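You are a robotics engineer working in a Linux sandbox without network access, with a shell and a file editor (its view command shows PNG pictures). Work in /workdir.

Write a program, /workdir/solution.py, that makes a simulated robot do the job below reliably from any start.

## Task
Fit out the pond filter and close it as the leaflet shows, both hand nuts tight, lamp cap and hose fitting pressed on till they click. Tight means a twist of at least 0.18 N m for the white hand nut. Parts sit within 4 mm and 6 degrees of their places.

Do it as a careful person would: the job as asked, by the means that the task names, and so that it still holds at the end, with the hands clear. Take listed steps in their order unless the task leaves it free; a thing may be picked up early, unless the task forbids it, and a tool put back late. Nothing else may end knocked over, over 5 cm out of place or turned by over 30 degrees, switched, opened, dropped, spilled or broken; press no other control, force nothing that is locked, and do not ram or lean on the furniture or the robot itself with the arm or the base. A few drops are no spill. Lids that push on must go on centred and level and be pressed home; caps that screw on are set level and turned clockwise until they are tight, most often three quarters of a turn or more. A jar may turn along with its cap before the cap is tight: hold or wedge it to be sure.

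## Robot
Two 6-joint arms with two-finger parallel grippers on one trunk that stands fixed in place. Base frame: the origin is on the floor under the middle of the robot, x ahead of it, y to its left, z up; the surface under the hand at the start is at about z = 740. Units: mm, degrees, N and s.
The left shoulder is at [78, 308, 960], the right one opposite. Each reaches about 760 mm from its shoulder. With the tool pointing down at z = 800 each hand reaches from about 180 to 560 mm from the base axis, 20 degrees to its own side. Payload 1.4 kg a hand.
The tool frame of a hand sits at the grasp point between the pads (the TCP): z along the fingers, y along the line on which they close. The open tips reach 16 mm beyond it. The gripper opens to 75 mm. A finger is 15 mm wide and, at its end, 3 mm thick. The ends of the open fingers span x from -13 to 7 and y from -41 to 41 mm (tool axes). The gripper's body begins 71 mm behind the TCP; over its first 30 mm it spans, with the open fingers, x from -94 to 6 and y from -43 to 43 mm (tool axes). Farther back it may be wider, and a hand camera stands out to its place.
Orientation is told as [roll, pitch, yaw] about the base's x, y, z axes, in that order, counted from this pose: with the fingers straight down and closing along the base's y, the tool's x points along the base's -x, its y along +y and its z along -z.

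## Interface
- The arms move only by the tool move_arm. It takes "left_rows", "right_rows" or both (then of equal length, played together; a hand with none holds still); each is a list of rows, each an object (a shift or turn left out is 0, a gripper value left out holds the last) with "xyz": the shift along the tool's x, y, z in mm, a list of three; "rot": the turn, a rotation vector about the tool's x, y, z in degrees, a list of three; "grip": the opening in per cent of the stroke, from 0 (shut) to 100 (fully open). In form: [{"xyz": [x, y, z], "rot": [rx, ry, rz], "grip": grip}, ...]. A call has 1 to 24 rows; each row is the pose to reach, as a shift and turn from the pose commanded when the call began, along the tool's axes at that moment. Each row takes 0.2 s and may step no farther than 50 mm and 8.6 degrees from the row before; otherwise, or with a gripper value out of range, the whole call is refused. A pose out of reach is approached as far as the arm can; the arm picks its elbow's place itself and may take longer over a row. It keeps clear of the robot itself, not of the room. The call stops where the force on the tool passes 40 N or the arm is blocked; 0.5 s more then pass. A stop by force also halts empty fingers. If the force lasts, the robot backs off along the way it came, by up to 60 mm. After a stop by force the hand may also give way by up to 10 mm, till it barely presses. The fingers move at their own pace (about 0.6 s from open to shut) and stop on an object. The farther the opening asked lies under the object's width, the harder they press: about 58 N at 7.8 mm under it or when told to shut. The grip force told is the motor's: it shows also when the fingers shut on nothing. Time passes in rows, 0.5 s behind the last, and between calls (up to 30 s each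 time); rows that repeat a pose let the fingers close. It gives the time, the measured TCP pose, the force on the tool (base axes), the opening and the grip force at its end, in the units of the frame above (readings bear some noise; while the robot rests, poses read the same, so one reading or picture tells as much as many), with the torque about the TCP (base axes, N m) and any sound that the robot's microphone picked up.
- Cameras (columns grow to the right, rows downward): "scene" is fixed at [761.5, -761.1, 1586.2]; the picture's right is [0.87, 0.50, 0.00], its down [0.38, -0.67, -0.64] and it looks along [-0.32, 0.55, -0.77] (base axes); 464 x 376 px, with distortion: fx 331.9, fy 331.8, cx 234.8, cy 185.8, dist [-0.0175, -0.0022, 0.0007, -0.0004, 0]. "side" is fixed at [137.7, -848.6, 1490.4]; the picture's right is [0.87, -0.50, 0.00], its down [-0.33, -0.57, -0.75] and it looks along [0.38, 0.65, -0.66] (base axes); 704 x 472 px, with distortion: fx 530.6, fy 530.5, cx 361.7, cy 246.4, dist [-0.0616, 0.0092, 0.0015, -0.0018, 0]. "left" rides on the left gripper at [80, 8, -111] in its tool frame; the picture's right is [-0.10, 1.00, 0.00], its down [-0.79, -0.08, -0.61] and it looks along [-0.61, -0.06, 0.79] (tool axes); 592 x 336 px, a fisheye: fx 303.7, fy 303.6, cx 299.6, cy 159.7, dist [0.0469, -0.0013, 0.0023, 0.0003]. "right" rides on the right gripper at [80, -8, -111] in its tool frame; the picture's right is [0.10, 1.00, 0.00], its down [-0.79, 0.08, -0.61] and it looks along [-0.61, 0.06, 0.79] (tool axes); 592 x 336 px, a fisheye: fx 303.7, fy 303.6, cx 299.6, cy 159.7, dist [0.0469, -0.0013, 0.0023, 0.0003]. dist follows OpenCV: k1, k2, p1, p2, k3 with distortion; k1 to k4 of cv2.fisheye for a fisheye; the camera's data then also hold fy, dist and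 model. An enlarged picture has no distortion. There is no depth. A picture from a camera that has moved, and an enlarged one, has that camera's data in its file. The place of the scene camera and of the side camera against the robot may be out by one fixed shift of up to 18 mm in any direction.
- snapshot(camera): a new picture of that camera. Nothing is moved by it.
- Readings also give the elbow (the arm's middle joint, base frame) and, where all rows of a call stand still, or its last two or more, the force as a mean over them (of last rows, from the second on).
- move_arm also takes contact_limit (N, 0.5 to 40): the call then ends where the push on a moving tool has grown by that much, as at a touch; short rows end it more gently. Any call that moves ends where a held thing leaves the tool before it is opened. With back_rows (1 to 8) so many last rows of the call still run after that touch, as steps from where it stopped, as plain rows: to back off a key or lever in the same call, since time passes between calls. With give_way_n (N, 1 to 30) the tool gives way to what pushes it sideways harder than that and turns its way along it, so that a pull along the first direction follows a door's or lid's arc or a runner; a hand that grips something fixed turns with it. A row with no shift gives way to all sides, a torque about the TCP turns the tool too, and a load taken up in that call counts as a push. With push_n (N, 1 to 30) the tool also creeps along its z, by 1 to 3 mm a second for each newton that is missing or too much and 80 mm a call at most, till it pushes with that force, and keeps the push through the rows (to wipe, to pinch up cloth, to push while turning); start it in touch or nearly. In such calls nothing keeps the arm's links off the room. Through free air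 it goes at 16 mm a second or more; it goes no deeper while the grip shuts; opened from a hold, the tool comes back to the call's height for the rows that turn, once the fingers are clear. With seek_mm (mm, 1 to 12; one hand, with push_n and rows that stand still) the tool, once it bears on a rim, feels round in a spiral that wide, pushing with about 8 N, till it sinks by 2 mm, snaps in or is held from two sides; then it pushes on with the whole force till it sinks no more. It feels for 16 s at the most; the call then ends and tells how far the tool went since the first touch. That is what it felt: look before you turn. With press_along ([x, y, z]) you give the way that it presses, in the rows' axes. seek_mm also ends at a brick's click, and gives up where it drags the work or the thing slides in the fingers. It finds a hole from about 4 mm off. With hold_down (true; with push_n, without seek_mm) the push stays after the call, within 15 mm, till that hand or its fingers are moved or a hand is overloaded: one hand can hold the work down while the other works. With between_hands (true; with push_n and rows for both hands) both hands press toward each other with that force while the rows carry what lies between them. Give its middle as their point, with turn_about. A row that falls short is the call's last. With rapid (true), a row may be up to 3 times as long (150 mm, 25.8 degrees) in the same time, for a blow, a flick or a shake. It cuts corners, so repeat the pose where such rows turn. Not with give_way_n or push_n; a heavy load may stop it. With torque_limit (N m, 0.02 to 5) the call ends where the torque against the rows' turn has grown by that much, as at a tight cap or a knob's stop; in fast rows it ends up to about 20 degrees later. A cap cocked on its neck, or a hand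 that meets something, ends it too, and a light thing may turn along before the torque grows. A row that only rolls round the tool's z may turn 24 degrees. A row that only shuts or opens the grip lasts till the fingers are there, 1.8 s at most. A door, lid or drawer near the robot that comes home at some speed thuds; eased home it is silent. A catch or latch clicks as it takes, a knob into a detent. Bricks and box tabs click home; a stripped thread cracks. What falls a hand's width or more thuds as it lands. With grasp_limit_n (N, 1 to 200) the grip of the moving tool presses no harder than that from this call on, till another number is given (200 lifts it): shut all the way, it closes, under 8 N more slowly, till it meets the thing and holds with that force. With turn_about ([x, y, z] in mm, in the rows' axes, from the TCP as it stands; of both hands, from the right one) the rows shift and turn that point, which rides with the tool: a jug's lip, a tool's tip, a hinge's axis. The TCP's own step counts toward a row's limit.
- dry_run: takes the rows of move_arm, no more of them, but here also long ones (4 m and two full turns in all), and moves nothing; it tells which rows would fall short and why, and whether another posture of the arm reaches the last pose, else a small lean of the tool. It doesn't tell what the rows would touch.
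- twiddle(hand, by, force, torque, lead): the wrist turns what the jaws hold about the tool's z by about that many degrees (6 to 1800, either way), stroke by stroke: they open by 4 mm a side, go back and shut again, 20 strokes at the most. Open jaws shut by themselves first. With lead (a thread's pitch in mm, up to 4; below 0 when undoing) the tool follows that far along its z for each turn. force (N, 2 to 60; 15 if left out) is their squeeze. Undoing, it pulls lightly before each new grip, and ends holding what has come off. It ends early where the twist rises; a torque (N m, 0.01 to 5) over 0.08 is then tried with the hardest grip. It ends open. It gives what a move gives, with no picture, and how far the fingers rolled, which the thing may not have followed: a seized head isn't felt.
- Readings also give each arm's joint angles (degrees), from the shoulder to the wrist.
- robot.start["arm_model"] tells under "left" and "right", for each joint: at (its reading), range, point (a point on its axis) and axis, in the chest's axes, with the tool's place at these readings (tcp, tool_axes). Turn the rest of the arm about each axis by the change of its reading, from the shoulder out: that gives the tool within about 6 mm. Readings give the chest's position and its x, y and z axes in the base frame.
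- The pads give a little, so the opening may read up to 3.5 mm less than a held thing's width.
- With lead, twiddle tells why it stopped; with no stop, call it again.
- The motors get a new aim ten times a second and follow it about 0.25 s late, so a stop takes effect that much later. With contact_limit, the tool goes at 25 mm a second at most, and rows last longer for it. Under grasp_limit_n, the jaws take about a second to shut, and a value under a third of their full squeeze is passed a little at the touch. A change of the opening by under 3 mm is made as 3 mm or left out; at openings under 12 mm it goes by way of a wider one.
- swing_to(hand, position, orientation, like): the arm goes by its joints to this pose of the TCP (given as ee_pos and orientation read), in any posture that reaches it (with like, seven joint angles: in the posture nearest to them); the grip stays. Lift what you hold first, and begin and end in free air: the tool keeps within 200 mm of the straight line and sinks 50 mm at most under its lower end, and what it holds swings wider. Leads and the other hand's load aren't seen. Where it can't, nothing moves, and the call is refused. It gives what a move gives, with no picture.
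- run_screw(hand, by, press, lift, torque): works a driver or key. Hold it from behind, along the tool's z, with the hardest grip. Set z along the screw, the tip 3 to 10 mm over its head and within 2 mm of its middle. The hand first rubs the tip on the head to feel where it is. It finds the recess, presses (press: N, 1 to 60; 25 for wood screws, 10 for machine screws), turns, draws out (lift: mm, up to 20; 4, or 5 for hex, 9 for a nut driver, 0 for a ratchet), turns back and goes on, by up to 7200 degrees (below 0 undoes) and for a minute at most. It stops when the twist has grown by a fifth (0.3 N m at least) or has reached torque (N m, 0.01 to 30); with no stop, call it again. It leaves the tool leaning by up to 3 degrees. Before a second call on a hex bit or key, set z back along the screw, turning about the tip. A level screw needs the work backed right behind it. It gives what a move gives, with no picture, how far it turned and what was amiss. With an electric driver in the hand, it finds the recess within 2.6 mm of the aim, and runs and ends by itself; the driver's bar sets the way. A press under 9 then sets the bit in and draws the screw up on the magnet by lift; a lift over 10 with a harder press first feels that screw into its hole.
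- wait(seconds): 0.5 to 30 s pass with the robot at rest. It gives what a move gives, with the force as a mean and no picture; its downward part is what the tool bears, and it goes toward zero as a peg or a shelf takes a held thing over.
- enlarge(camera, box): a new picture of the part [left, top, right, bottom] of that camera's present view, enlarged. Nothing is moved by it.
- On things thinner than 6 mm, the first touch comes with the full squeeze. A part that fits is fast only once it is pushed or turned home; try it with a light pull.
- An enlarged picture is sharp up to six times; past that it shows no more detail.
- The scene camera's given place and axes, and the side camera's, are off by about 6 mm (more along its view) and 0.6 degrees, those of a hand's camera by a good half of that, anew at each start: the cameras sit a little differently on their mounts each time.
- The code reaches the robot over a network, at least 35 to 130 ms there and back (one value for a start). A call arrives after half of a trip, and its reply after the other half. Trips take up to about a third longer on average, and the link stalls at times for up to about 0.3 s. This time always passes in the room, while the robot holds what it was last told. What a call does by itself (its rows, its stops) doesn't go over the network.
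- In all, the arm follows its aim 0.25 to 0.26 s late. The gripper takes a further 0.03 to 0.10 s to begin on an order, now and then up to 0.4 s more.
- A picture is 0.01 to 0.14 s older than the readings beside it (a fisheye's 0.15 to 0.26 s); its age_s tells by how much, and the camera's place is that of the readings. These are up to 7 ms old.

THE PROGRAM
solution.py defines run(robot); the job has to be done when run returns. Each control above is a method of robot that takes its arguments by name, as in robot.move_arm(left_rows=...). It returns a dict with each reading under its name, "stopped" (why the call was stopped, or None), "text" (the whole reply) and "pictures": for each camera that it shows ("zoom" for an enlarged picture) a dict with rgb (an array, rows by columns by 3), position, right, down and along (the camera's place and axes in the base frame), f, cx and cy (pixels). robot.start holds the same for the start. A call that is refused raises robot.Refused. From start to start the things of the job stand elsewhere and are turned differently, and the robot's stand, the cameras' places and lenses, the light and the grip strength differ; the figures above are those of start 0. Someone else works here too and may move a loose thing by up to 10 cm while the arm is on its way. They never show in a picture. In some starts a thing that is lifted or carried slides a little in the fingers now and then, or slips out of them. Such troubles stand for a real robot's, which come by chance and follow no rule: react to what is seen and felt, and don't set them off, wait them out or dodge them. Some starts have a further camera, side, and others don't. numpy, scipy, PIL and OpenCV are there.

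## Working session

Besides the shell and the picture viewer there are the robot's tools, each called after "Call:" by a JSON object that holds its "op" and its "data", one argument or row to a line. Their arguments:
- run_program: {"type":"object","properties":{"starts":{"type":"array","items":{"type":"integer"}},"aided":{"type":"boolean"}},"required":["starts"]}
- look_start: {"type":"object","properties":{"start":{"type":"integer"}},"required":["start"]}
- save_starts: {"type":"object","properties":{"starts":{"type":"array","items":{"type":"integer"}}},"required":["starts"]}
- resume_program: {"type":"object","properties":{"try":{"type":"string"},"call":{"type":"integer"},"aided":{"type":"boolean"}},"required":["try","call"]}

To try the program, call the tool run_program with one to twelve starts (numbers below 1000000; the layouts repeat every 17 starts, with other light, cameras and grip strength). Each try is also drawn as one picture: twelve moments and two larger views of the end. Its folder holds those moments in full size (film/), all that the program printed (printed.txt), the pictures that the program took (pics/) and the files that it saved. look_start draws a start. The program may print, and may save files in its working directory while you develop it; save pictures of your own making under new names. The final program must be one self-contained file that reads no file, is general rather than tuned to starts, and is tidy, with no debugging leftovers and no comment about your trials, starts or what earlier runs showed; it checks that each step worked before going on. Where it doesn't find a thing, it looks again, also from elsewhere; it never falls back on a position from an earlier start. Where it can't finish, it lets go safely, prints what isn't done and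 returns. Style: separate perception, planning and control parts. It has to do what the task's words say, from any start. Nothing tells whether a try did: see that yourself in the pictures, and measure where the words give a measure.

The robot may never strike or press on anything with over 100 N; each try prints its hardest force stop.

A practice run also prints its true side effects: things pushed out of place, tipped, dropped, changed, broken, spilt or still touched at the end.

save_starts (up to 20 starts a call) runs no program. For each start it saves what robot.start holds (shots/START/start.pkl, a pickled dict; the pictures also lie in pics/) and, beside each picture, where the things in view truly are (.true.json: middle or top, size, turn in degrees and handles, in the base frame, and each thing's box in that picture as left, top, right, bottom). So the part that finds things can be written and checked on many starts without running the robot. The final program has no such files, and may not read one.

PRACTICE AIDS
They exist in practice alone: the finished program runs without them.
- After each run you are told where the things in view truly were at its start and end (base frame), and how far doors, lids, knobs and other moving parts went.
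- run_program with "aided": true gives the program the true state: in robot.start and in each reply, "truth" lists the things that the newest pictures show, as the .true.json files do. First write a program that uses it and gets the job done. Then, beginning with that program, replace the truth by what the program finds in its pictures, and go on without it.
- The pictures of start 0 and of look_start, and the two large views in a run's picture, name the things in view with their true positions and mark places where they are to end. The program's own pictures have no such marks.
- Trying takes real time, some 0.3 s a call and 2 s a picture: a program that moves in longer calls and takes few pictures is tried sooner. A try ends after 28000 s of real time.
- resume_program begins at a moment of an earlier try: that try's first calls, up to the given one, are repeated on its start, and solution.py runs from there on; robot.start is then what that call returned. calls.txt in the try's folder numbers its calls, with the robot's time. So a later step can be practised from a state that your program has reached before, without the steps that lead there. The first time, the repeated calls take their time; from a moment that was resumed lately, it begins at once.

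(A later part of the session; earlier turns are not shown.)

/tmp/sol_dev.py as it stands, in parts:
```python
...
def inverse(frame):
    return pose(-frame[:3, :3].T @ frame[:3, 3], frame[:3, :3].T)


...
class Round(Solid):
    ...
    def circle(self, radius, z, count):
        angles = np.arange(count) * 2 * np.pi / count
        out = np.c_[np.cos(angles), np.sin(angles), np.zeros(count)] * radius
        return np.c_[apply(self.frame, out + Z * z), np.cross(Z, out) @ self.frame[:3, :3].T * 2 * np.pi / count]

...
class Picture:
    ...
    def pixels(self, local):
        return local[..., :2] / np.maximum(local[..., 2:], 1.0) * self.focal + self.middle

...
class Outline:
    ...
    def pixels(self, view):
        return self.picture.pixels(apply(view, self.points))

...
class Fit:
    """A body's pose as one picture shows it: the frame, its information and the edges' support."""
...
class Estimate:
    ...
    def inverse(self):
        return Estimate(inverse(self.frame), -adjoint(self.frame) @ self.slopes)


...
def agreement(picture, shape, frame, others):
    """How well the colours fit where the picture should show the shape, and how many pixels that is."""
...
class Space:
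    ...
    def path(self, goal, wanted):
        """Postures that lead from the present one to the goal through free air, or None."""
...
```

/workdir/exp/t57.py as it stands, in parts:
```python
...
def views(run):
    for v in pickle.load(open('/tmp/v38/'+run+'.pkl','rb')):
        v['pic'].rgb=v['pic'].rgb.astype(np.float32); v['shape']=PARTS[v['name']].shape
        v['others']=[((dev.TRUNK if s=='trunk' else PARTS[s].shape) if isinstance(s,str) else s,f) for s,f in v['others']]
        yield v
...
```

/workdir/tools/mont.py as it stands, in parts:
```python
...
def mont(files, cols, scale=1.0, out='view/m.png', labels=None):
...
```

```bash
cd /workdir; cat src/i_arm.py src/k_screwing.py
```

```text
# ======================================================================================
# Control: one arm
# ======================================================================================

HOVER = 6.0
STIFFNESS = np.array([80, 80, 80, 10, 10, 10]) * 1000.0


class Trouble(Exception):
    """A step has not worked."""


class Moved(Trouble):
    """A thing is not where the map has it."""

    def __init__(self, thing):
        super().__init__(f"the {thing.name} is not where it was")
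        self.thing = thing


class Unseen(Trouble):
    """A thing does not sit in the fingers as the map has it."""

    def __init__(self, thing):
        super().__init__(f"the {thing.name} can't be seen in the hand")


def persist(action, *arguments):
    """Tries up to three times."""
    for _ in range(2):
        with contextlib.suppress(Trouble):
            return action(*arguments)
    return action(*arguments)


class Drag:
    """Learns how far each joint trails its command: backward, forward, with gravity's load, and with a payload."""

    def __init__(self, chain):
        self.chain = chain
        self.values = np.r_[np.r_[-0.5, -0.25, -0.8, -1.15, -1.15, -0.9, 0.5, -0.2, 0.5, 1.1, 1.15, 0.9] * DEG,
                            np.r_[0, 1.2, 0.5, 1.1, 1.1, 0] * DEG, 0]
        self.covariance = np.diag(np.r_[[0.2 * DEG] * 12, [0.15 * DEG] * 3, [0.5 * DEG] * 3, 0] ** 2)

    def terms(self, angles, ways):
        load = abs(self.chain.levers(angles, HAND_WEIGHT_AT)) / 300
        return np.c_[np.diag(1 - ways) / 2, np.diag(1 + ways) / 2, np.diag(ways * load),
                     self.chain.levers(angles, PAD_MIDDLE) / STIFFNESS]

    def lead(self, angles, ways=np.zeros(6)):
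        return self.terms(angles, ways) @ self.values

    def bear(self, weight):
        self.values[-1], self.covariance[-1], self.covariance[:, -1] = weight, 0, 0
        self.covariance[-1, -1] = (0.4 * weight) ** 2

    def learn(self, angles, ways, misses):
        self.covariance[:12, :12] += np.diag(np.r_[ways < 0, ways > 0] * (0.06 * DEG) ** 2)
        terms = self.terms(angles, ways)[ways != 0]
        gain = np.linalg.solve(terms @ self.covariance @ terms.T + np.eye(len(terms)) * (0.2 * DEG) ** 2,
                               terms @ self.covariance).T
        self.values += gain @ np.clip(misses[ways != 0], -0.7 * DEG, 0.7 * DEG)
        self.covariance -= gain @ terms @ self.covariance


class Arm:
    """Drives an arm joint by joint, with commands that lead by as much as friction holds back."""

    DEAD_BAND = 0.035 * DEG
    SCATTER = np.array([1.3, 1.1, 1.9, 0.9, 0.5, 0.2])

    def __init__(self, robot, world, limb):
        self.robot, self.world, self.limb, self.chain, self.name = robot, world, limb, limb.chain, limb.name
        self.drag = Drag(limb.chain)
        self.command, self.command_is_exact = limb.angles, False
        self.reply, self.clicked = None, False

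    def wake(self):
        """Makes the commanded pose a known one, if it isn't. The hand must touch nothing."""
        if self.command_is_exact:
            return
        tool = self.chain.tool(self.limb.angles)
        angles = Rotation.from_matrix(tool[:3, :3] @ FINGERS_DOWN).as_euler("xyz", degrees=True)
        with contextlib.suppress(self.robot.Refused):
            reply = self.robot.swing_to(hand=self.name, position=tool[:3, 3].tolist(), orientation=angles.tolist(),
                                        like=self.limb.readings)
            self.command, self.command_is_exact = self.limb.angles, True
            self.take(reply)
        note("wake", self.command_is_exact, (self.limb.angles - self.command) / DEG)

    def take(self, reply):
        self.reply = reply
        self.clicked |= any(sound in reply["text"] for sound in ("snap", "click"))
        for limb in self.world.limbs.values():
            limb.read(reply)
        if reply["stopped"]:
            self.command, self.command_is_exact = self.limb.angles, False
            raise Trouble(reply["stopped"])

    def load(self):
        """Force and torque on the tool, about the TCP and along the base's axes, in N and N mm."""
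        force = self.reply.get(self.name + "_mean force", self.reply[self.name + "_wrist_force"])
        return np.r_[force, np.multiply(self.reply[self.name + "_wrist_torque"], 1000)]

    def slopes(self, point=np.zeros(3)):
        """How each joint's turn moves a point of the tool, along the base's axes."""
        turn = np.kron(np.eye(2), self.limb.frame[:3, :3])
        return turn @ adjoint(pose(-point)) @ self.chain.jacobian(self.limb.true_angles())

    def yielding(self, load, point=np.zeros(3)):
        """How far the joints give way to a load on a point of the tool."""
        return self.slopes(point).T @ load / STIFFNESS

    def row_count(self, start, end, length, angle):
        step = step_between(self.chain.tool(start), self.chain.tool(end))
        return max(np.linalg.norm(step[:3]) / length, np.linalg.norm(step[3:]) / angle, abs(end - start).max() / angle)

    def send(self, commands, grip=None, **options):
        """Plays the postures as rows. Where one falls short, the robot keeps a command of its own and the rest is left."""
        postures = []
        for start, end in zip([self.command] + commands, commands):
            postures += list(np.linspace(start, end, int(self.row_count(start, end, 45, 8 * DEG)) + 2)[1:])
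        for first in range(0, len(postures), 24):
            self.play(postures[first:first + 24], grip, **options)
            if "out of reach" in self.reply["text"]:
                self.command, self.command_is_exact = self.limb.angles, False
                self.wake()
                if self.row_count(self.limb.angles, postures[-1], 15, 6 * DEG) > 1:
                    raise Trouble("the arm does not get there")
                return

    def play(self, postures, grip, **options):
        origin, rows = self.chain.tool(self.command), []
        for posture in postures:
            step = step_between(origin, self.chain.tool(posture))
            rows.append({"xyz": step[:3].tolist(), "rot": (step[3:] / DEG).tolist()})
            if grip is not None:
                rows[-1]["grip"] = float(np.clip(grip / STROKE * 100, 0, 100))
        try:
            reply = self.robot.move_arm(**{self.name + "_rows": rows}, **options)
        except self.robot.Refused as refusal:
            raise Trouble(f"a move was refused ({refusal})") from refusal
        self.command = postures[-1]
        self.take(reply)

    def follow(self, path, speed=1.0, grip=None, free=True, **options):
        """Moves through true postures and comes to rest. Free moves teach it the joints' friction."""
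        offset = self.limb.angles - self.limb.readings_for(self.limb.true_angles())
        points = np.array([self.limb.angles] + [self.limb.readings_for(angles) + offset for angles in path])
        marks = np.cumsum([0] + [self.row_count(a, b, 36 * speed, 6.5 * DEG * speed) + 1e-6
                                 for a, b in zip(points, points[1:])])
        shares = np.linspace(0, 1, int(1.25 * marks[-1]) + 2)[1:]
        shares = shares - 0.25 * np.sin(2 * np.pi * shares) / (2 * np.pi) + 0.3 * shares ** 3 * (1 - shares)
        rows = np.column_stack([np.interp(shares * marks[-1], marks, column) for column in points.T])
        ways, turned_at, commands = np.zeros(6), points[0].copy(), []
        for row in rows:
            moving = abs(row - turned_at) > self.DEAD_BAND
            ways[moving], turned_at[moving] = np.sign(row - turned_at)[moving], row[moving]
            commands.append(row + self.drag.lead(row, ways))
        if len(rows) > 3:
            self.limb.move_to(rows[-4])
        self.send(commands + [commands[-1]] * 3 + [rows[-1] + self.drag.lead(rows[-1])], grip, **options)
        if free:
            self.drag.learn(rows[-1], ways, rows[-1] - self.limb.angles)

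    def slide(self, tool, speed=0.5, free=True, slack=4.0):
        """Moves straight to a true tool pose, or to within the slack of it."""
        start = self.limb.frame
        step = step_between(start, tool)
        count = int(max(np.linalg.norm(step[:3]) / 12, np.linalg.norm(step[3:]) / (4 * DEG))) + 1
        path = self.chain.solve(np.array([blend(start, tool, (k + 1) / count) for k in range(count)]))
        path = self.limb.within_limits(path)
        if np.linalg.norm((self.chain.tool(path[-1]) - tool)[:3, 3]) > slack:
            raise Trouble("the arm does not reach that far")
        self.follow(path, speed, free=free)

    def rise(self, height):
        self.slide(shifted(self.limb.frame, height * Z), 0.45, free=False, slack=height)

    def settle(self, goal, point, tolerances, axes=np.eye(3), hover=0.0, tries=8):
        """Turns the fewest and steadiest joints until a point of the tool is near enough to where the goal has it.

        With hover, it aims at that height on the arc along which the shoulder alone brings the point to the goal.
        Gives what is still missing, in tolerances.
        """
        subsets = sorted(map(np.array, itertools.product((False, True), repeat=6)), key=self.SCATTER.__matmul__)[1:]
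        for left in range(tries, -1, -1):
            slopes, here = self.slopes(point), self.limb.frame @ pose(point)
            miss = np.kron(np.eye(2), here[:3, :3]) @ step_between(here, goal @ pose(point))
            shear = np.eye(6)
            if hover:
                arc = slopes[:, 1] / slopes[2, 1]
                shear[:2, 2], miss = -arc[:2], miss + hover * arc
            weights = np.kron(np.eye(2), axes.T) @ shear / np.asarray(tolerances)[:, None]
            note("settle", (weights @ miss).round(1))
            if abs(weights @ miss).max() < 1 or not left:
                return abs(weights @ miss).max()
            for joints in subsets:
                rows = weights @ slopes * joints
                change = np.linalg.solve(rows.T @ rows + np.eye(6) * 40, rows.T @ weights @ miss)
                if abs(weights @ (miss - slopes @ change)).max() < 0.75:
                    break
            self.follow([self.limb.within_limits(self.limb.true_angles() + change)], 0.4)

    def drop(self, depth, point):
        """Lowers a point of the tool by the shoulder alone, which leaves the other joints where friction holds them."""
        self.follow([self.limb.true_angles() - np.eye(6)[1] * depth / self.slopes(point)[2, 1]], 0.15, free=False)

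    def press(self, force, point, for_click=False):
        """Presses straight down with a point of the tool, harder step by step, and eases off again."""
        for share in np.linspace(0, 1, int(force / (4 if for_click else 9)) + 2)[1:]:
            if for_click and (self.clicked or self.load()[2] > 34):
                break
            give = self.yielding(np.r_[-Z * force * share, 0, 0, 0], point)
            command = self.limb.angles + give + self.drag.lead(self.limb.angles, np.clip(give / DEG, -1, 1))
            self.send(list(np.linspace(self.command, command, 4)[1:]) + [command] * 2)
            note("press", force * share, self.load().round(1), self.limb.frame[:3, 3])
        self.relax()
        self.limb.shake()

    def twist(self, axis, wanted, most):
        """Turns clockwise about a vertical axis, in small steps. Tells whether the twist has reached what is wanted."""
        start, readings = self.limb.frame, self.limb.angles - self.limb.true_angles()
        rates = np.linalg.solve(self.slopes(apply(inverse(start), axis)), np.r_[0, 0, 0, -Z])
        lead = self.drag.lead(self.limb.angles, np.clip(25 * rates, -1, 1))
        for angle in np.arange(1.5 * DEG, most, 1.5 * DEG):
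            command = self.chain.solve(upright(axis, -angle) @ pose(-axis) @ start) + readings + lead
            self.send([(self.command + command) / 2] + [command] * 3)
            load = self.load()
            felt = load[5] + np.cross(self.limb.frame[:3, 3] - axis, load[:3])[2]
            note("twist", angle / DEG, (yaw_of(start) - yaw_of(self.limb.frame)) / DEG, felt)
            if felt > wanted:
                break
        self.relax()
        return felt > wanted

    def relax(self):
        self.send(list(np.linspace(self.command, self.limb.angles + self.drag.lead(self.limb.angles), 3)[1:]))

    def open(self, opening):
        self.drag.bear(0)
        self.send([self.limb.angles + self.drag.lead(self.limb.angles)], opening)

    def shut(self, squeeze):
        self.send([self.command], 0, grasp_limit_n=squeeze)


class Screwing(Transfer):
    """One hand turns a nut that sits on its stud, stroke by stroke, until it is tight."""

    PITCH, STIFF, TIGHT = 1.25, 0.35, 450.0

    def __init__(self, rig, thing, leg, reach):
        super().__init__(rig, thing, leg)
        self.reach, self.stance = reach, inverse(self.station.frame) @ leg.tool
        self.grip = inverse(thing.frame) @ self.tool(0)
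        self.twin, self.gripped_at = np.eye(4), 0.0

    def tool(self, yaw, sink=0.0):
        """The pose in which the hand holds the nut, turned clockwise by yaw from the middle of its swing."""
        return self.station.frame @ upright((0, 0, self.height - sink), -yaw) @ self.stance

    @property
    def yaw(self):
        return -yaw_of(inverse(self.station.frame) @ self.limb.frame @ inverse(self.stance))

    def swing(self, end, speed, sink=0.0, **options):
        yaws = np.linspace(self.yaw, end, int(abs(end - self.yaw) / (5 * DEG)) + 2)[1:]
        tools = np.array([self.tool(yaw, sink) for yaw in yaws])
        self.arm.follow(self.limb.within_limits(self.posture(tools)), speed, free=False, **options)

    def grip_at(self, yaw):
        """Opens the fingers, swings to yaw and takes the nut anew."""
        thing = self.thing
        self.arm.open(self.opening)
        self.arm.wake()
        self.swing(yaw, 1.0)
        picture = self.shoot(self.limb)
        self.measure_holder(picture, True)
        if not self.world.track(picture, thing, spread((0.1, 0.1, 0.2), (0.1, 0.1, 3)), spread((0.5, 0.5, 2), (1, 1, 12))):
            self.find_again()
        self.centre_on(self.tool(yaw), 4 * DEG)
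        self.close(HARDEST_GRIP)
        self.gripped_at = self.yaw

    def count_turn(self):
        turn = self.yaw - self.gripped_at
        self.thing.unknown.value = self.thing.unknown.value @ upright(-Z * self.PITCH * turn / (2 * np.pi), -turn)
        self.gripped_at += turn
        note("turned", turn / DEG, self.height)

    def stroke(self, end):
        """Turns the nut, and tells whether it became stiff on the way."""
        try:
            self.swing(end, 0.6, 1.5, torque_limit=self.STIFF)
        except Trouble as trouble:
            if "torque" not in str(trouble):
                raise
            return True
        finally:
            self.count_turn()
        return False

    def run(self):
        self.approach(24, self.posture(np.array([self.tool(share * self.reach) for share in (-1, -0.5, 0.5, 1)])))
        turned = 0.0
        while turned < 10 * 2 * np.pi:
            reach = self.reach if self.height > 4.2 else min(self.reach, 30 * DEG)
            turned += 2 * reach
            self.grip_at(-reach)
            if not self.stroke(reach):
                continue
            self.grip_at(-8 * DEG)
            tight = self.arm.twist(self.station.frame[:3, 3], self.TIGHT, 26 * DEG)
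            self.count_turn()
            if tight and self.height < 6:
                self.let_go()
                return self.check()
            if tight:
                self.stroke(-self.reach)
        raise Trouble(f"the {self.thing.name} does not get tight")
```

```bash
cd /workdir; cat src/k_handling.py
```

```text
# ======================================================================================
# Control: taking and placing
# ======================================================================================


class Transfer:
    """One hand takes one thing and leaves it at a station."""

    def __init__(self, rig, thing, leg):
        self.rig, self.world, self.thing, self.limb = rig, rig.world, thing, leg.limb
        self.arm, self.width, self.station = rig.arms[leg.limb], leg.grasp.width, leg.destination
        self.style, self.opening = leg.style, opening_for(self.width, leg.style) + 1
        self.grip = inverse(thing.frame) @ swivelled(leg.tool, -leg.style.swivel)
        self.twin, self.watcher = None, None

    def posture(self, tool):
        return self.limb.chain.solve(tool)

    def approach(self, lift, later=()):
        """Brings the open fingers round the thing. The other arm makes way for that and for the later postures."""
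        thing, limb, arm = self.thing, self.limb, self.arm

        def tool(height):
            return shifted(swivelled(thing.frame @ self.grip, self.style.swivel), height * Z)

        self.rig.go(limb, [self.posture(tool(lift)), self.posture(tool(0)), *later], self.opening)
        self.find_again(wide=True)
        top = apply(thing.frame, thing.shape.corners)[:, 2].max() - apply(tool(0), FINGERTIP)[2]
        arm.slide(tool(min(lift, top + 9)))
        self.find_again()
        arm.settle(tool(min(lift, top + 9)), PAD_MIDDLE, np.r_[2, 2, 4, [2 * DEG] * 3])
        arm.slide(tool(1), 0.3)
        self.find_again()
        self.centre_on(tool(0))

    def centre_on(self, tool, yaw_play=2 * DEG):
        if self.arm.settle(tool, PAD_MIDDLE, np.r_[1.3, 1.3, 1.5, 2 * DEG, 2 * DEG, yaw_play]) > 2.5:
            raise Trouble(f"the fingers don't get to the {self.thing.name}")

    def close(self, squeeze):
        self.arm.shut(squeeze)
        note("shut", self.limb.opening, self.width)
        under, over = (16, 3 + 30 * abs(self.style.swivel)) if self.style.cramped else (5.5, 3)
        if not -min(under, self.width / 2) < self.limb.opening - self.width < over:
            raise Trouble(f"the fingers missed the {self.thing.name}")

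    def take(self, lift):
        self.approach(lift)
        self.close(self.thing.part.squeeze)
        self.world.clamp(self.thing, self.limb, self.grip)
        self.thing.width = np.clip(self.width, round(self.limb.opening), round(self.limb.opening) + 6)
        self.arm.drag.bear(self.thing.part.weight)
        self.arm.rise(lift)
        if self.style.cramped and not self.find_in_hand():
            raise Unseen(self.thing)

    def find_in_hand(self):
        """Looks for a held thing that may have turned or slid far in the fingers."""
        thing, pads = self.thing, self.limb.frame @ pose(PAD_MIDDLE)
        steps = [np.r_[0, 0, 0, axis * size * DEG] for axis in (X, Y, Z, pads[2, :3]) for size in (-42, -28, -14, 14, 28, 42)]
        steps += [np.r_[axis * size, 0, 0, 0] for axis in (X, Z) for size in (-14, -7, 7, 14)]
        guesses = [thing.frame] + [nudged(pads, step) @ inverse(pads) @ thing.frame for step in steps]
        picture = self.rig.shoot(self.limb, around(thing, 15))
        return self.world.relocate(picture, thing, guesses, in_fingers(thing, (3, 1, 3), 6))

    def back_out(self, source):
        """Takes the hand up into free air after a setback, with the thing if it still has it."""
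        thing, limb = self.thing, self.limb
        if thing.holder is limb:
            self.arm.shut(thing.part.squeeze)
            if limb.opening < 0.42 * thing.width:
                nearest = min((source, self.station), key=lambda s: np.linalg.norm((s.frame - thing.frame)[:2, 3]))
                frame = pose(np.r_[thing.frame[:2, 3], nearest.frame[2, 3]], thing.frame[:3, :3])
                self.world.put(thing, frame, spread(10, 10))
        if thing.holder is not limb and limb.opening < self.opening - 3:
            self.arm.open(self.opening)
        heights = np.arange(0, 131, 10.0)
        postures = self.posture(np.array([shifted(limb.frame, height * Z) for height in heights]))
        gaps = Space(self.world, limb, alone=True).clearance(limb.within_limits(postures))
        if gaps[0] < 12:
            self.arm.rise(heights[np.minimum(gaps, 16).argmax()])

    def find_again(self, wide=False):
        thing, tank = self.thing, self.world.things["tank"]
        if wide:
            picture = self.rig.shoot(self.limb)
            self.world.observe_fingers(picture)
            if not thing.rides_on(tank):
                self.world.observe(picture, tank)
            elif self.measure_holder(picture, True) is False:
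                raise Moved(tank)
        heading, fresh = thing.part.has_heading(thing.frame), self.world.picture_count - thing.seen_at < 6
        found = self.world.track(self.rig.shoot(self.limb, around(thing, 8)), thing, resting(thing.frame, 0.5, 0.3 * heading),
                                 resting(thing.frame, 6, 6 * heading), least=0.42 if fresh else 0.48)
        if found is False or not (found or fresh):
            raise Moved(thing)

    def goal(self, height):
        """The tool's pose that has the thing so high over the station."""
        return shifted(self.station.frame @ self.twin, height * Z) @ inverse(self.thing.unknown.value)

    @property
    def height(self):
        return self.thing.frame[2, 3] - self.station.frame[2, 3]

    @property
    def foot(self):
        return self.thing.unknown.value[:3, 3]

    def bring(self):
        thing, limb, station = self.thing, self.limb, self.station
        for style in (Style(0.2, min(self.style.gap, GAP)), Style(0.2, LEAST_GAP)):
            access = Access(self.world, limb, thing, station, [grasp_on(thing)], style)
            access.check()
            if np.isfinite(access.costs[0]):
                break
        else:
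            raise Trouble(f"the {thing.name} can't be put down as it is held")
        self.twin, self.opening = thing.part.twins[access.all_costs[0].argmin()], opening_for(thing.width, style) + 1
        postures = [self.posture(self.goal(height)) for height in (station.lift, station.lift / 2, 0)]
        self.rig.go(limb, postures)
        if station.holder:
            other = self.world.other(limb)
            points = np.vstack([apply(thing.frame, thing.shape.corners[::7]), self.rim_points()])
            keep_off = [body for posture in postures for body in limb.bodies(posture)]
            sight = thing.frame[:3, 3] - (limb.frame @ limb.mount.value)[:3, 3]
            if self.rig.view(other, points, hidden=[thing, station.holder], keep_off=keep_off, unlike=[sight]):
                self.watcher = other

    def rim_points(self):
        tank = self.world.things["tank"].frame
        middle = np.clip(apply(inverse(tank), self.station.frame[:3, 3])[0], -85, 85)
        return apply(tank, [(middle + x, y, LID_TOP) for x in both(75) for y in both(75)])

    def shoot(self, limb):
        points = around(self.thing, 8)
        return self.rig.shoot(limb, np.vstack([points, self.rim_points()]) if self.station.holder else points)

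    def measure_holder(self, picture, stirred):
        """Tells whether the tank, or the lid on it, is where the map has it. None if too little shows."""
        tank, lid = self.world.things["tank"], self.world.things["lid"]
        return verdict([self.world.track(picture, thing, resting(thing.frame, 0.25, 0.08, 0) * stirred,
                                         resting(thing.frame, 5, 3), 0.55)
                        for thing in ((tank, lid) if lid.holder is tank else (tank,))])

    def inspect(self, slipped=False):
        """Measures the held thing against what it goes into, with both cameras. Tells whether it was seen."""
        thing, seen, holder_seen = self.thing, [], []
        for limb in filter(None, (self.limb, self.watcher)):
            picture = self.shoot(limb)
            if self.station.holder:
                holder_seen.append(self.measure_holder(picture, not seen))
            usual = in_fingers(thing, (0.3, 0.1, 0.3), (0.1, 0.4, 0.1)) * (not seen)
            unusual = in_fingers(thing, (4, 0.3, 4), (1, 7, 1)) if slipped else None
            seen.append(self.world.track(picture, thing, usual, unusual))
        note("inspect", self)
        if verdict(holder_seen) is False:
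            raise Moved(self.world.things["tank"])
        return any(seen)

    def lower_to(self, height):
        """Goes straight up or down, in steps so short that what blocks the thing is not pressed hard."""
        for level in np.linspace(self.height, height, int(abs(height - self.height) / 26) + 2)[1:]:
            self.arm.slide(self.goal(level), 0.35, free=False)
            if self.height > level + 9:
                return False
        return True

    def enter(self, height, *play):
        """Gets the thing through a gate, and tries anew if it lands on the edge."""
        turn = min(play) / self.thing.shape.high[:2].max() if self.thing.part.symmetry in (1, 2) else 1.0
        tolerances = np.r_[play, 3, 1.5 * DEG, 1.5 * DEG, turn]
        for attempt in range(8):
            if self.height < height - 3:
                return
            if abs(self.height - height - HOVER) > 4:
                if not self.lower_to(height + HOVER + 1):
                    raise Trouble(f"the {self.thing.name} is caught on the way down")
            if min(play) < 1.4 or attempt:
                self.aim(height, tolerances * (3, 3, 1, 1, 1, 3))
                self.inspect(slipped=attempt > 1)
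            self.aim(height, tolerances, 0.5 * max(0, attempt - 1) * rotation(Z * 2.4 * attempt)[0])
            self.arm.drop(self.height - height + 7, self.foot)
            note("dropped", height, self.height)
            if self.height > height - 3 and height < 30 and self.station.push > 8:
                self.arm.press(min(0.6 * self.station.push, 12), self.foot)
                note("pushed", height, self.height)
            if self.height > height - 3:
                self.arm.drop(self.height - height - HOVER, self.foot)
        raise Trouble(f"the {self.thing.name} does not go in")

    def aim(self, height, tolerances, aside=0.0):
        self.arm.settle(shifted(self.goal(height), aside), self.foot, tolerances, self.station.frame[:3, :3], HOVER)

    def put_down(self):
        station = self.station
        if not self.inspect(slipped=True):
            raise Unseen(self.thing)
        self.arm.clicked = False
        for gate in station.gates:
            self.enter(*gate)
        if not station.gates:
            self.lower_to(HOVER + 1)
            self.aim(0, np.r_[3, 3, 3, [1.5 * DEG] * 2, 4 * DEG])
        self.lower_to(-2 if station.holder else -3.5)
        for force in (max(station.push, 2), 22):
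            self.arm.press(force, self.foot, station.clicks)
            note("seated", self.height)
            if station.clicks or not station.gates:
                return
            self.inspect()
            if self.height < 3.2:
                return
        if self.height > 4.5:
            raise Trouble(f"the {self.thing.name} does not go home")

    def let_go(self):
        thing, world, station = self.thing, self.world, self.station
        self.arm.relax()
        world.hand_over(thing, station.holder, spread(0.5, 0.5) if station.gates else spread(1.5, 2))
        if station.clicks:
            world.put(thing, shifted(station.local, 2.5 * Z * (not self.arm.clicked)), spread(0.7, 0.5), station.holder)
        elif not station.gates:
            world.pin(thing.estimate(), station.frame @ self.twin, resting(thing.frame, 50, 50))
        self.arm.open(self.opening)
        self.arm.rise(station.lift)

    def press_home(self):
        """Presses with the fingertips on a thing that sits in its place, until it clicks."""
        arm, thing = self.arm, self.thing
        top = apply(thing.frame, Z * thing.shape.high[2])
        above = shifted(self.limb.frame, top + 9 * Z - apply(self.limb.frame, FINGERTIP))
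        arm.rise(max(0, above[2, 3] - self.limb.frame[2, 3]))
        arm.open(15)
        arm.slide(above, 0.3)
        arm.settle(above, FINGERTIP, np.r_[1.5, 1.5, 3, [3 * DEG] * 3])
        arm.drop(11, FINGERTIP)
        arm.press(42, FINGERTIP, for_click=True)
        arm.rise(30)
        arm.open(self.opening)
        if not arm.clicked:
            raise Trouble(f"the {thing.name} does not click")
        self.world.put(thing, self.station.local, spread(0.7, 0.5), self.station.holder)

    def check(self):
        """Makes sure that the thing has stayed where it was left."""
        thing, station, seen = self.thing, self.station, []
        if station.clicks and not self.arm.clicked:
            self.press_home()
        for viewer in filter(None, (self.limb, self.watcher)):
            picture = self.shoot(viewer)
            if station.holder:
                self.measure_holder(picture, viewer is self.limb)
            seen.append(self.world.track(picture, thing, spread(0.7, 0.7), spread(3, 4), 0.6))
        note("left", self)
        miss = apply(thing.frame, thing.shape.centre) - apply(station.frame @ self.twin, thing.shape.centre)
        amiss = np.linalg.norm(miss) > 5.5 or angle_between(thing.frame[:3, 2], station.frame[:3, 2]) > 7 * DEG
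        if not station.clicks and (verdict(seen) is False or (station.gates and amiss)):
            raise Trouble(f"the {thing.name} has not stayed in its place")


def verdict(findings):
    """True if any picture showed a thing where it should be, None if none could tell."""
    return max((finding for finding in findings if finding is not None), default=None)


def around(thing, margin):
    """The corners of a box round a thing."""
    low, high = thing.shape.low - margin, thing.shape.high + margin
    return apply(thing.frame, list(itertools.product(*zip(low, high))))
```

```bash
cd /workdir; cat src/l_job.py; cat tools/hooks.py
```

```text
# ======================================================================================
# Control: the job
# ======================================================================================


class Job:
    def __init__(self, robot):
        self.world = Map(robot.start, job_parts())
        self.rig = Rig(robot, self.world)
        self.things = self.world.things
        self.seats = seats(self.things)
        self.done = []

    def get_bearings(self):
        for name, place in IN_RACK.items():
            thing = self.things[name]
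            leeway = spread(0.7, (0.3, 1.5, 0.3)) if thing.part.symmetry else spread((0.7, 0.7, 0.3), (0.7, 0.7, 0))
            self.world.put(thing, pose(place), leeway, self.things["rack"])
        chart(self.world, self.rig.survey())
        with contextlib.suppress(Trouble):
            self.search_for(self.things.values())
        self.search_for([self.things["tank"]])

    def search_for(self, things):
        """Looks over the table from other places for as long as one of the things is not on the map."""
        for look in [lambda: self.rig.survey(SECOND_SURVEY)] + [
                functools.partial(self.rig.look_round, np.array([470, y, TABLE_Z]), 5) for y in (0, 330, -330)]:
            if not all(thing.known for thing in things):
                note("missing", [thing.name for thing in things if not thing.known])
                chart(self.world, look(), thorough=True)
        for thing in things:
            if not thing.known:
                raise Trouble(f"the {thing.name} can't be found")

    def where(self, thing):
        """The station at which a thing is now."""
        seat = self.seats[thing.name]
        if thing.holder in self.rig.arms:
            return Station(None, thing.frame)
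        return Station(thing.holder, thing.unknown.value, seat.lift if thing.holder is seat.holder else 45.0)

    def find_again(self, thing, stations=()):
        middle = np.r_[thing.frame[:2, 3], TABLE_Z]
        for look in (lambda: self.rig.look_round(middle, 2), lambda: self.rig.look_round(middle, 5), self.rig.survey):
            thing.placed = True
            if review(self.world, look(), thing, middle, stations):
                return
        self.search_for([thing])

    def plan(self, thing, target, setbacks):
        """The next move of a thing toward a station. If there seems to be none, it is put down and looked at anew."""
        leg = next_leg(self.world, thing, self.where(thing), target, setbacks)
        if leg is None:
            if thing.holder in self.rig.arms:
                self.set_down(thing)
            self.find_again(thing, [self.where(thing)] if thing.holder else [])
            leg = next_leg(self.world, thing, self.where(thing), target, setbacks)
        if leg is None:
            raise Trouble(f"the {thing.name} is out of reach")
        note("leg", thing.route, leg.style)
        return leg

    def recover(self, transfer, source, trouble):
        """Gets the hand free after a setback, and finds out where things are now."""
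        thing = transfer.thing
        transfer.back_out(source)
        if isinstance(trouble, Moved) and trouble.thing is not thing:
            self.find_again(trouble.thing)
        if isinstance(trouble, Unseen) and thing.holder is transfer.limb and not transfer.find_in_hand():
            self.set_down(thing)
        if thing.holder is not transfer.limb:
            self.find_again(thing, [station for station in (source, transfer.station) if station.holder])

    def carry(self, thing, target, most=16, until_handy=False):
        """Gets a thing to a station in as many moves as that takes, or only as far as a place where it is handy."""
        self.search_for([thing])
        source, setbacks = self.where(thing), 0
        for _ in range(most):
            transfer = Transfer(self.rig, thing, persist(self.plan, thing, target, setbacks))
            try:
                if thing.holder is not transfer.limb:
                    source = self.where(thing)
                    transfer.take(source.lift)
                transfer.bring()
                transfer.put_down()
                transfer.let_go()
                transfer.check()
                if transfer.station is target or (until_handy and is_handy(self.world, thing)):
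                    return
            except Trouble as trouble:
                note("trouble", trouble)
                setbacks += 1
                persist(self.recover, transfer, source, trouble)
        raise Trouble(f"the {thing.name} could not be put in its place")

    def fetch_early(self, thing):
        """Takes a lying thing to a free spot if rolling a little could take it out of reach. It may fail."""
        if thing.known and not is_handy(self.world, thing):
            with contextlib.suppress(Trouble):
                for station in free_spots(self.world, thing, [0])[:1]:
                    self.carry(thing, station, 6, until_handy=True)
            self.empty_hands()

    def tighten(self, nut):
        seat = self.seats[nut.name]
        station = Station(seat.holder, shifted(seat.local, (LID_TOP - THREAD_TOP) * Z), 24, seat.gates)
        for _ in range(5):
            leg, reach = screwing_leg(self.world, nut, station)
            if leg is None:
                raise Trouble(f"the {nut.name} is out of reach")
            note("leg", leg.limb.name, reach / DEG, np.arccos(-leg.tool[2, 2]) / DEG)
            screwing = Screwing(self.rig, nut, leg, reach)
            try:
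                return screwing.run()
            except Trouble as trouble:
                note("trouble", trouble)
                persist(screwing.back_out, seat)
                persist(self.find_again, seat.holder)
                on_stud = upright(np.r_[seat.local[:2, 3], nut.unknown.value[2, 3]], yaw_of(nut.unknown.value))
                self.world.put(nut, on_stud, spread((0.3, 0.3, 1.5), (0.3, 0.3, 10)), seat.holder)
                if isinstance(trouble, Moved) and trouble.thing is nut:
                    persist(self.find_again, nut, [self.where(nut)])
                if nut.holder is not seat.holder:
                    self.carry(nut, seat)
        raise Trouble(f"the {nut.name} could not be tightened")

    def set_down(self, thing):
        """Leaves a thing that is still in a hand on the table, turned about as it is now."""
        limb, rests = thing.holder, thing.shape.rests
        for number in sorted(thing.part.rest_numbers, key=lambda k: -rests[k][2, :3] @ thing.frame[2, :3]):
            for station in free_spots(self.world, thing, [number]):
                transfer = Transfer(self.rig, thing, Leg(limb, grasp_on(thing), limb.frame, station))
                with contextlib.suppress(Trouble):
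                    transfer.bring()
                    transfer.lower_to(-3)
                    return transfer.let_go()
        self.world.hand_over(thing, None, spread(5, 5))
        self.rig.arms[limb].open(thing.width + 2 * GAP)

    def empty_hands(self):
        for thing in self.things.values():
            if thing.holder in self.rig.arms:
                with contextlib.suppress(Trouble):
                    self.set_down(thing)

    def withdraw(self):
        """Takes the hands away from the work."""
        self.empty_hands()
        for limb in 2 * list(self.rig.arms):
            with contextlib.suppress(Trouble):
                self.rig.park(limb)

    def work(self):
        if not self.things["tank"].known:
            persist(self.get_bearings)
        for name, seat in self.seats.items():
            if name not in self.done:
                note("begin", self, name)
                if name == "lid":
                    self.fetch_early(self.things["hose fitting"])
                self.carry(self.things[name], seat)
                if "nut" in name:
                    self.tighten(self.things[name])
                self.done.append(name)

    def run(self):
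        try:
            self.work()
            print("The filter is fitted out and closed.")
        except (Trouble, self.rig.robot.Refused) as trouble:
            print(f"Stopped: {trouble}. Not done: {', '.join(name for name in self.seats if name not in self.done)}.")
        finally:
            self.withdraw()


def run(robot):
    Job(robot).run()


# ---- development only
import pickle, time, sys, os, json, traceback
np.set_printoptions(precision=1, suppress=True, linewidth=200)
DEV = dict(calls=0, time=0.0, out=None, job=None, pic=0)
class Recorder:
    def __init__(self, robot):
        self._robot = robot; self.start = robot.start; self.Refused = robot.Refused
        self.file = open('replies.pkl', 'wb'); pickle.dump(('start', {}, robot.start), self.file)
    def __getattr__(self, name):
        def call(**k):
            r = getattr(self._robot, name)(**k); DEV['calls'] += 1; DEV['time'] = r.get('time_s', DEV['time'])
            slim = dict(r); slim['pictures'] = {n: {a: b for a, b in p.items() if a != 'rgb'} for n, p in r['pictures'].items() if n == 'zoom'}
            pickle.dump((name, k, slim), self.file); self.file.flush()
            extra = [l for l in r['text'].split('\n') if name != 'enlarge' and not l.startswith(('left', 'right', 'time_s', 'chest'))]
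            if r['stopped'] or extra: say('  reply', r['stopped'], extra)
            return r
        return call
def say(*a):
    if DEV['out'] is None: DEV['out'] = open('log.txt', 'w')
    print('%4d %5.0f' % (DEV['calls'], DEV['time']), *[round(float(x), 2) if isinstance(x, (float, np.floating)) else x for x in a], file=DEV['out'], flush=True)
def dump(job):
    W = job.world; nm = lambda h: None if h is None else h.name
    return dict(cov=W.filter.covariance.copy(), values=[u.value.copy() for u in W.filter.unknowns], done=list(job.done), calls=DEV['calls'],
        things={n: (nm(t.holder), t.placed) for n, t in W.things.items()}, start=DEV['start'],
        limbs={n: (l.angles, l.play, l.opening) for n, l in W.limbs.items()},
        arms={l.name: ((a.drag.values.copy(), a.drag.covariance.copy()), a.command, a.command_is_exact) for l, a in job.rig.arms.items()})
def restore(job, s):
    W = job.world; W.filter.covariance = s['cov']; job.done = s['done']
    for u, v in zip(W.filter.unknowns, s['values']): u.value = v
    for n, (h, p) in s['things'].items(): W.things[n].holder = W.limbs.get(h) or W.things.get(h); W.things[n].placed = p
    for n, l in W.limbs.items():
        l.angles, l.play, l.opening = s['limbs'][n]; a = job.rig.arms[l]; (a.drag.values, a.drag.covariance), a.command, a.command_is_exact = s['arms'][n]
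def encode(x):
    if isinstance(x, Limb): return ('@limb', x.name)
    if isinstance(x, Thing): return ('@thing', x.name)
    if isinstance(x, Shape): return None
    if isinstance(x, Map): return ('@map',)
    if isinstance(x, Picture): return ('@picture', x.number)
    if isinstance(x, dict): return {k: encode(v) for k, v in x.items() if k not in ('rgb', 'pictures', 'text')}
    if isinstance(x, (tuple, list)): return type(x)(encode(v) for v in x)
    return x
def recorded(cls, method):
    original = getattr(cls, method)
    def wrapper(*a, **k):
        if DEV.get('events') and not DEV.get('depth'):
            pickle.dump((DEV['calls'], method, encode(a), encode(k)), DEV['events']); DEV['events'].flush()
        DEV['depth'] = DEV.get('depth', 0) + 1
        try: result = original(*a, **k)
        finally: DEV['depth'] -= 1
        if method == 'picture':
            result.number = DEV['calls']; os.makedirs('ov', exist_ok=True); cv2.imwrite('ov/%04d.jpg' % result.number, np.clip(result.rgb[::-1, ::-1, ::-1], 0, 255).astype(np.uint8))
        return result
    setattr(cls, method, wrapper)
for _m in ('picture', 'track', 'observe', 'observe_fingers', 'clamp', 'hand_over', 'put'): recorded(Map, _m)
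for _m in ('read', 'move_to', 'shake'): recorded(Limb, _m)
def note(kind, *a):
    if kind == 'track':
        p, thing, f, f.merit, which = a
        if not hasattr(p, 'drawn'): p.drawn = np.clip(p.rgb[:, :, ::-1], 0, 255).astype(np.uint8).copy()
        if hasattr(f, 'outline'):
            for u, t in zip(f.outline.pixels(inverse(p.frame) @ f.frame), f.trust):
                cv2.circle(p.drawn, tuple(np.round(u * 8).astype(int)), 8, (0, 255, 0) if t > .5 else (0, 0, 255), -1, cv2.LINE_AA, 3)
        os.makedirs('ov', exist_ok=True); cv2.imwrite('ov/%04d.jpg' % p.number, p.drawn[::-1, ::-1], [cv2.IMWRITE_JPEG_QUALITY, 90])
        s = step_between(thing.frame, f.frame)
        say('   track', p.limb.name[0], thing.name, 'sup %.2f mer %.2f n %d' % (f.support, f.merit, f.count), 'WIDE' * which, s[:3], s[3:] / DEG)
    elif kind in ('inspect', 'left'):
        t = a[0]; e = t.thing.estimate()
        if t.station.holder: e = t.station.holder.estimate().inverse() @ e
        fr = inverse(t.station.local) @ e.frame @ inverse(t.twin); s = step_between(np.eye(4), fr); sd = np.sqrt(np.diag(t.world.filter.doubt(e)))
        say('  ' + kind, t.thing.name, s[:3], s[3:] / DEG, 'sd', sd[:3], sd[3:] / DEG, 'grip', step_between(inverse(t.thing.unknown.value), t.grip) / np.r_[1, 1, 1, DEG, DEG, DEG] if kind == 'inspect' else '')
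    elif kind == 'begin':
        job, name = a; say('== BEGIN', name, 'cpu %.0f' % time.process_time())
        pickle.dump(dump(job), open('state_%d.pkl' % DEV['calls'], 'wb'))
        if not DEV.get('events'): DEV['events'] = open('events.pkl', 'wb'); pickle.dump(dump(job), DEV['events'])
        if name == DEV.get('until'): raise SystemExit
    else: say(' ', kind, *a)
def run(robot):
    config = json.load(open('/workdir/dev.json')); DEV['until'] = config.get('until')
    state = pickle.load(open(config['state'][os.getcwd().split('start')[-1]], 'rb')) if 'arm_model' not in robot.start or robot.start['time_s'] > 0 else None
    first = robot.start; robot = Recorder(robot)
    if state: robot.start = state['start']; DEV['calls'] = state['calls']
    DEV['start'] = robot.start
    job = DEV['job'] = Job(robot)
    if state:
        restore(job, state)
        for l in job.world.limbs.values(): l.readings = list(first[l.name + '_joint angles']) if l.name + '_joint angles' in first else l.readings
    if state and 'nut 1' not in job.done and state['calls'] in (597, 626):
        for n in ('nut 1', 'nut 2'): job.world.filter.loosen(job.things[n].unknown.span, spread(0, (0, 0, 12)))
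    try:
        if 'script' in config: globals().update(job=job, robot=robot); exec(open(config['script']).read(), globals())
        else: job.run()
    except SystemExit: pass
    except Exception: say(traceback.format_exc()); print(traceback.format_exc()[-300:])
    pickle.dump(dump(job), open('state_%d.pkl' % DEV['calls'], 'wb'))
    print('done', len(job.done), 'calls', DEV['calls'], 'cpu %.0f' % time.process_time())
```

```bash
cd /workdir; cat exp/t57.py; cat exp/t56.py | head -50; ls /tmp/v38 | head -20; cat tools/sum.sh tools/ok.sh; ls runs | tail -15
```

```text
import sys,glob,time,copy; sys.path[:0]=['/workdir/tools']
from replay import *
PARTS=job_parts()
def views(run):
    for v in pickle.load(open('/tmp/v38/'+run+'.pkl','rb')):
        v['pic'].rgb=v['pic'].rgb.astype(np.float32); v['shape']=PARTS[v['name']].shape
        v['others']=[((dev.TRUNK if s=='trunk' else PARTS[s].shape) if isinstance(s,str) else s,f) for s,f in v['others']]
        yield v
if __name__=='__main__':
    ims=[]
    for v in views('038_start32'):
        if 'fitting' in v['name'] and 555<v['call']<640:
            p=v['pic']; im=np.clip(p.rgb[:,:,::-1],0,255).astype(np.uint8).copy()
            for x,c in ((162,(0,0,255)),(167,(0,255,0)),(172,(255,0,0)),(177,(0,255,255))):
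                P=np.array([(x,y,857) for y in np.arange(-420,421,2.)]); L=apply(inverse(p.frame),P); u=p.pixels(L[L[:,2]>3])
                cv2.polylines(im,[np.round(np.clip(u,-1e4,1e4)).astype(np.int32)],False,c,1)
            print(v['call'],p.frame[:3,3].round(1)); ims.append(np.ascontiguousarray(im[::-1,::-1]))
    mont(ims,4,0.5,'view/m.png')
import sys,glob,time,copy; sys.path[:0]=['/workdir/tools']
from replay import *
def collect(run):
    out=[]
    for call,m,a,k,W in events(run):
        if m=='picture': continue
        if m=='track':
            p0,th=a[0],a[1]
            if 'fitting' in th.name or (call%7==0 and th.name not in('tank','lid')) or call%29==0:
                p=copy.copy(p0); p.camera=Unknown(p0.frame.copy(),None); p.limb=None; p.raw=None; p.rgb=p0.rgb.astype(np.float16)
                est=p0.camera.estimate().inverse()@th.estimate()
                names={id(t.shape):n for n,t in W.things.items()}
                others=[(names.get(id(s),'trunk' if s is TRUNK else s),f.copy()) for s,f in W.bodies(p0,th)]
                p.hand=None; p.robot=None
                rec=dict(pic=p,name=th.name,frame=th.frame.copy(),others=others,prior=W.filter.doubt(est)+MODEL_NOISE,usual=a[2],unusual=a[3],call=call,run=run,held=th.holder in W.limbs.values())
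                getattr(W,m)(*a,**k); rec['after']=inverse(p0.frame)@th.frame; out.append(rec); continue
        getattr(W,m)(*a,**k)
    pickle.dump(out,open('/tmp/v38/'+run+'.pkl','wb')); print(run,len(out),flush=True)
for r in sys.argv[1:]: collect(r)
038_start32.pkl
038_start33.pkl
038_start39.pkl
038_start41.pkl
038_start51.pkl
038_start55.pkl
038_start59.pkl
038_start61.pkl
038_start63.pkl
#!/bin/bash
cd /workdir; for r in runs/$1*; do echo "## $r $(grep -c . $r/log.txt) $(tail -2 $r/printed.txt | tr '\n' ' ' | cut -c1-150)"; awk '/BEGIN/{b=$5" "$6} /trouble|missing|review|reply s|Error/{print $1, "[" b "]", substr($0,14,'${2:-130}')}' $r/log.txt | grep -v "torque grew" | head -${3:-12}; done
#!/bin/bash
# clicks, last twist readings and final heights
for d in runs/$1_start*; do python3 - $d <<'PY'
import sys,re
L=open(sys.argv[1]+'/log.txt').read().split('\n'); cur=''; out=[]; last=None
for i,l in enumerate(L):
    if 'BEGIN' in l: cur=l.split('BEGIN ')[1].split(' cpu')[0]
    if ' reply ' in l:
        m=re.search(r'reply (.*)',l).group(1)
        if 'torque' in m and 'nut' in cur: continue
        out.append('%s[%s]:%s'%(l.split()[0],cur,re.sub(r"None |\[|\]|'",'',m)[:50]))
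    if ' twist ' in l and ' twist ' not in L[i+1]: out.append('[%s] twist %s'%(cur,' '.join(l.split()[3:])))
    if ' left nut' in l and 'turned' in ''.join(L[i-12:i]): out.append('z'+re.search(r'\[(.*?)\]',l).group(1).split()[-1])
    if ' wake False' in l: out.append('WAKEFAIL')
print(sys.argv[1][5:],' | '.join(out))
PY
done
033_start42
034_start42
035_start44
035_start46
036_start46
037_start46
038_start32
038_start33
038_start39
038_start41
038_start51
038_start55
038_start59
038_start61
038_start63
```

```bash
cd /workdir; cat tools/replay.py; cat > exp/t60.py <<'EOF'
import sys; sys.path[:0]=['/workdir/tools','/workdir/exp']
from t57 import *
ims=[]
for run in ('038_start63',):
    for v in views(run):
        if 'fitting' in v['name']:
            p=v['pic']; 
            f=Fit(p,v['shape'],v['frame'],v['prior']+v['usual'],v['others'])
            ag=agreement(p,v['shape'],f.frame,v['others'])
            print(v['call'],v['held'],'sup %.2f n %d agree %.2f area %d'%(f.support,f.count,*ag))
            if f.support<0.62 and len(ims)<12:
                im=np.clip(p.rgb[:,:,::-1],0,255).astype(np.uint8).copy()
                if hasattr(f,'outline'):
                    for u,t in zip(f.outline.pixels(inverse(p.frame)@f.frame),f.trust):
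                        cv2.circle(im,tuple(np.round(u*8).astype(int)),10,(0,255,0) if t>.5 else (0,0,255),-1,cv2.LINE_AA,3)
                ims.append(np.ascontiguousarray(im[::-1,::-1]))
mont(ims,4,0.6,'view/m.png')
EOF
python3 exp/t60.py
```

```text
import sys; sys.path[:0]=['/workdir/tools']
import dev
from dev import *
def loadall(path):
    L=[]; f=open(path,'rb')
    while True:
        try: L.append(pickle.load(f))
        except (EOFError,pickle.UnpicklingError): return L
def events(run):
    """yields (call, method, args, kwargs, map); the caller runs them with execute()"""
    run='/workdir/runs/'+run; E=loadall(run+'/events.pkl'); s=E[0]; W=Map(s['start'],job_parts()); W.filter.covariance=s['cov']
    for u,v in zip(W.filter.unknowns,s['values']): u.value=v
    for n,(h,p) in s['things'].items(): W.things[n].holder=W.limbs.get(h) or W.things.get(h); W.things[n].placed=p
    for n,l in W.limbs.items(): l.angles,l.play,l.opening=s['limbs'][n]
    files=sorted(glob.glob(run+'/pics/*_zoom.png'),key=lambda f:int(f.split('/')[-1].split('_')[0])); n=sum(e[1]=='picture' for e in E[1:]); files=iter(files[len(files)-n:]); P={}
    def dec(x):
        if isinstance(x,tuple) and x and isinstance(x[0],str) and x[0][0]=='@':
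            return W if x[0]=='@map' else {'@limb':W.limbs,'@thing':W.things,'@picture':P}[x[0]][x[1]]
        if isinstance(x,(tuple,list)): return type(x)(dec(v) for v in x)
        return x
    for call,m,a,k in E[1:]:
        a=dec(a)
        if m=='picture':
            p=W.picture(a[1],dict(a[2],rgb=cv2.imread(next(files))[:,:,::-1].copy())); p.number=call; P[call]=p
            for old in sorted(P)[:-14]: del P[old]
            yield call,m,(p,),{},W
        elif m in('read','move_to','shake'): getattr(a[0],m)(*a[1:],**k)
        else: yield call,m,a[1:],{x:dec(y) for x,y in k.items()},W
def views(run,want,least=0.0):
    """replays a run and collects the views of things whose name holds `want`"""
    out=[]; last={}
    def note(kind,*a):
        if kind=='track': last['fit']=a[2]
    dev.note=note
    for call,m,a,k,W in events(run):
        if m=='picture': continue
        last.clear(); getattr(W,m)(*a,**k)
        if m=='track' and want in a[1].name and 'fit' in last and last['fit'].support>least:
            p=copy.copy(a[0]); others=W.bodies(a[0],a[1]); p.camera=Unknown(p.frame.copy(),None)
            out.append(dict(pic=p,frame=a[1].frame.copy(),others=others,name=a[1].name,call=call,run=run,support=last['fit'].support))
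    return out
if __name__=='__main__':
    def note(kind,*a):
        if kind=='track':
            p,thing,f,merit,which=a; s=step_between(thing.frame,f.frame)
            print(p.number,p.limb.name[0],thing.name,'sup %.2f mer %.2f n %d'%(f.support,merit,f.count),'WIDE'*which,s[:3].round(1),(s[3:]/DEG).round(1))
    dev.note=note
    for call,m,a,k,W in events(sys.argv[1]):
        if m!='picture': getattr(W,m)(*a,**k)
505 False sup 0.47 n 269 agree 0.57 area 39940
529 False sup 0.17 n 274 agree 0.64 area 45359
553 False sup 0.35 n 274 agree 0.65 area 44115
562 False sup 0.49 n 274 agree 0.59 area 40433
564 False sup 0.52 n 272 agree 0.51 area 38909
567 False sup 0.55 n 268 agree 0.48 area 34368
575 True sup 0.37 n 255 agree 0.53 area 24172
578 True sup 0.24 n 216 agree 0.72 area 25931
587 False sup 0.26 n 267 agree 0.76 area 34389
1191 False sup 0.25 n 256 agree 0.77 area 43071
1193 False sup 0.30 n 258 agree 0.74 area 33394
1195 False sup 0.37 n 204 agree 0.57 area 31434
1206 True sup 0.85 n 140 agree 0.75 area 5129
1207 True sup 0.98 n 63 agree 0.75 area 4461
1216 False sup 0.80 n 190 agree 0.95 area 4717
1217 False sup 0.85 n 90 agree 0.75 area 4733
1221 False sup 0.74 n 247 agree 0.95 area 37940
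1223 False sup 0.76 n 243 agree 0.95 area 38063
1225 False sup 0.76 n 246 agree 0.95 area 39281
1230 True sup 0.80 n 174 agree 0.87 area 8104
1231 True sup 0.85 n 88 agree 0.83 area 4143
1233 True sup 0.81 n 165 agree 0.88 area 7601
1234 True sup 0.81 n 88 agree 0.88 area 4063
1246 False sup 0.90 n 184 agree 0.97 area 6729
1247 False sup 0.89 n 121 agree 0.92 area 6478
```

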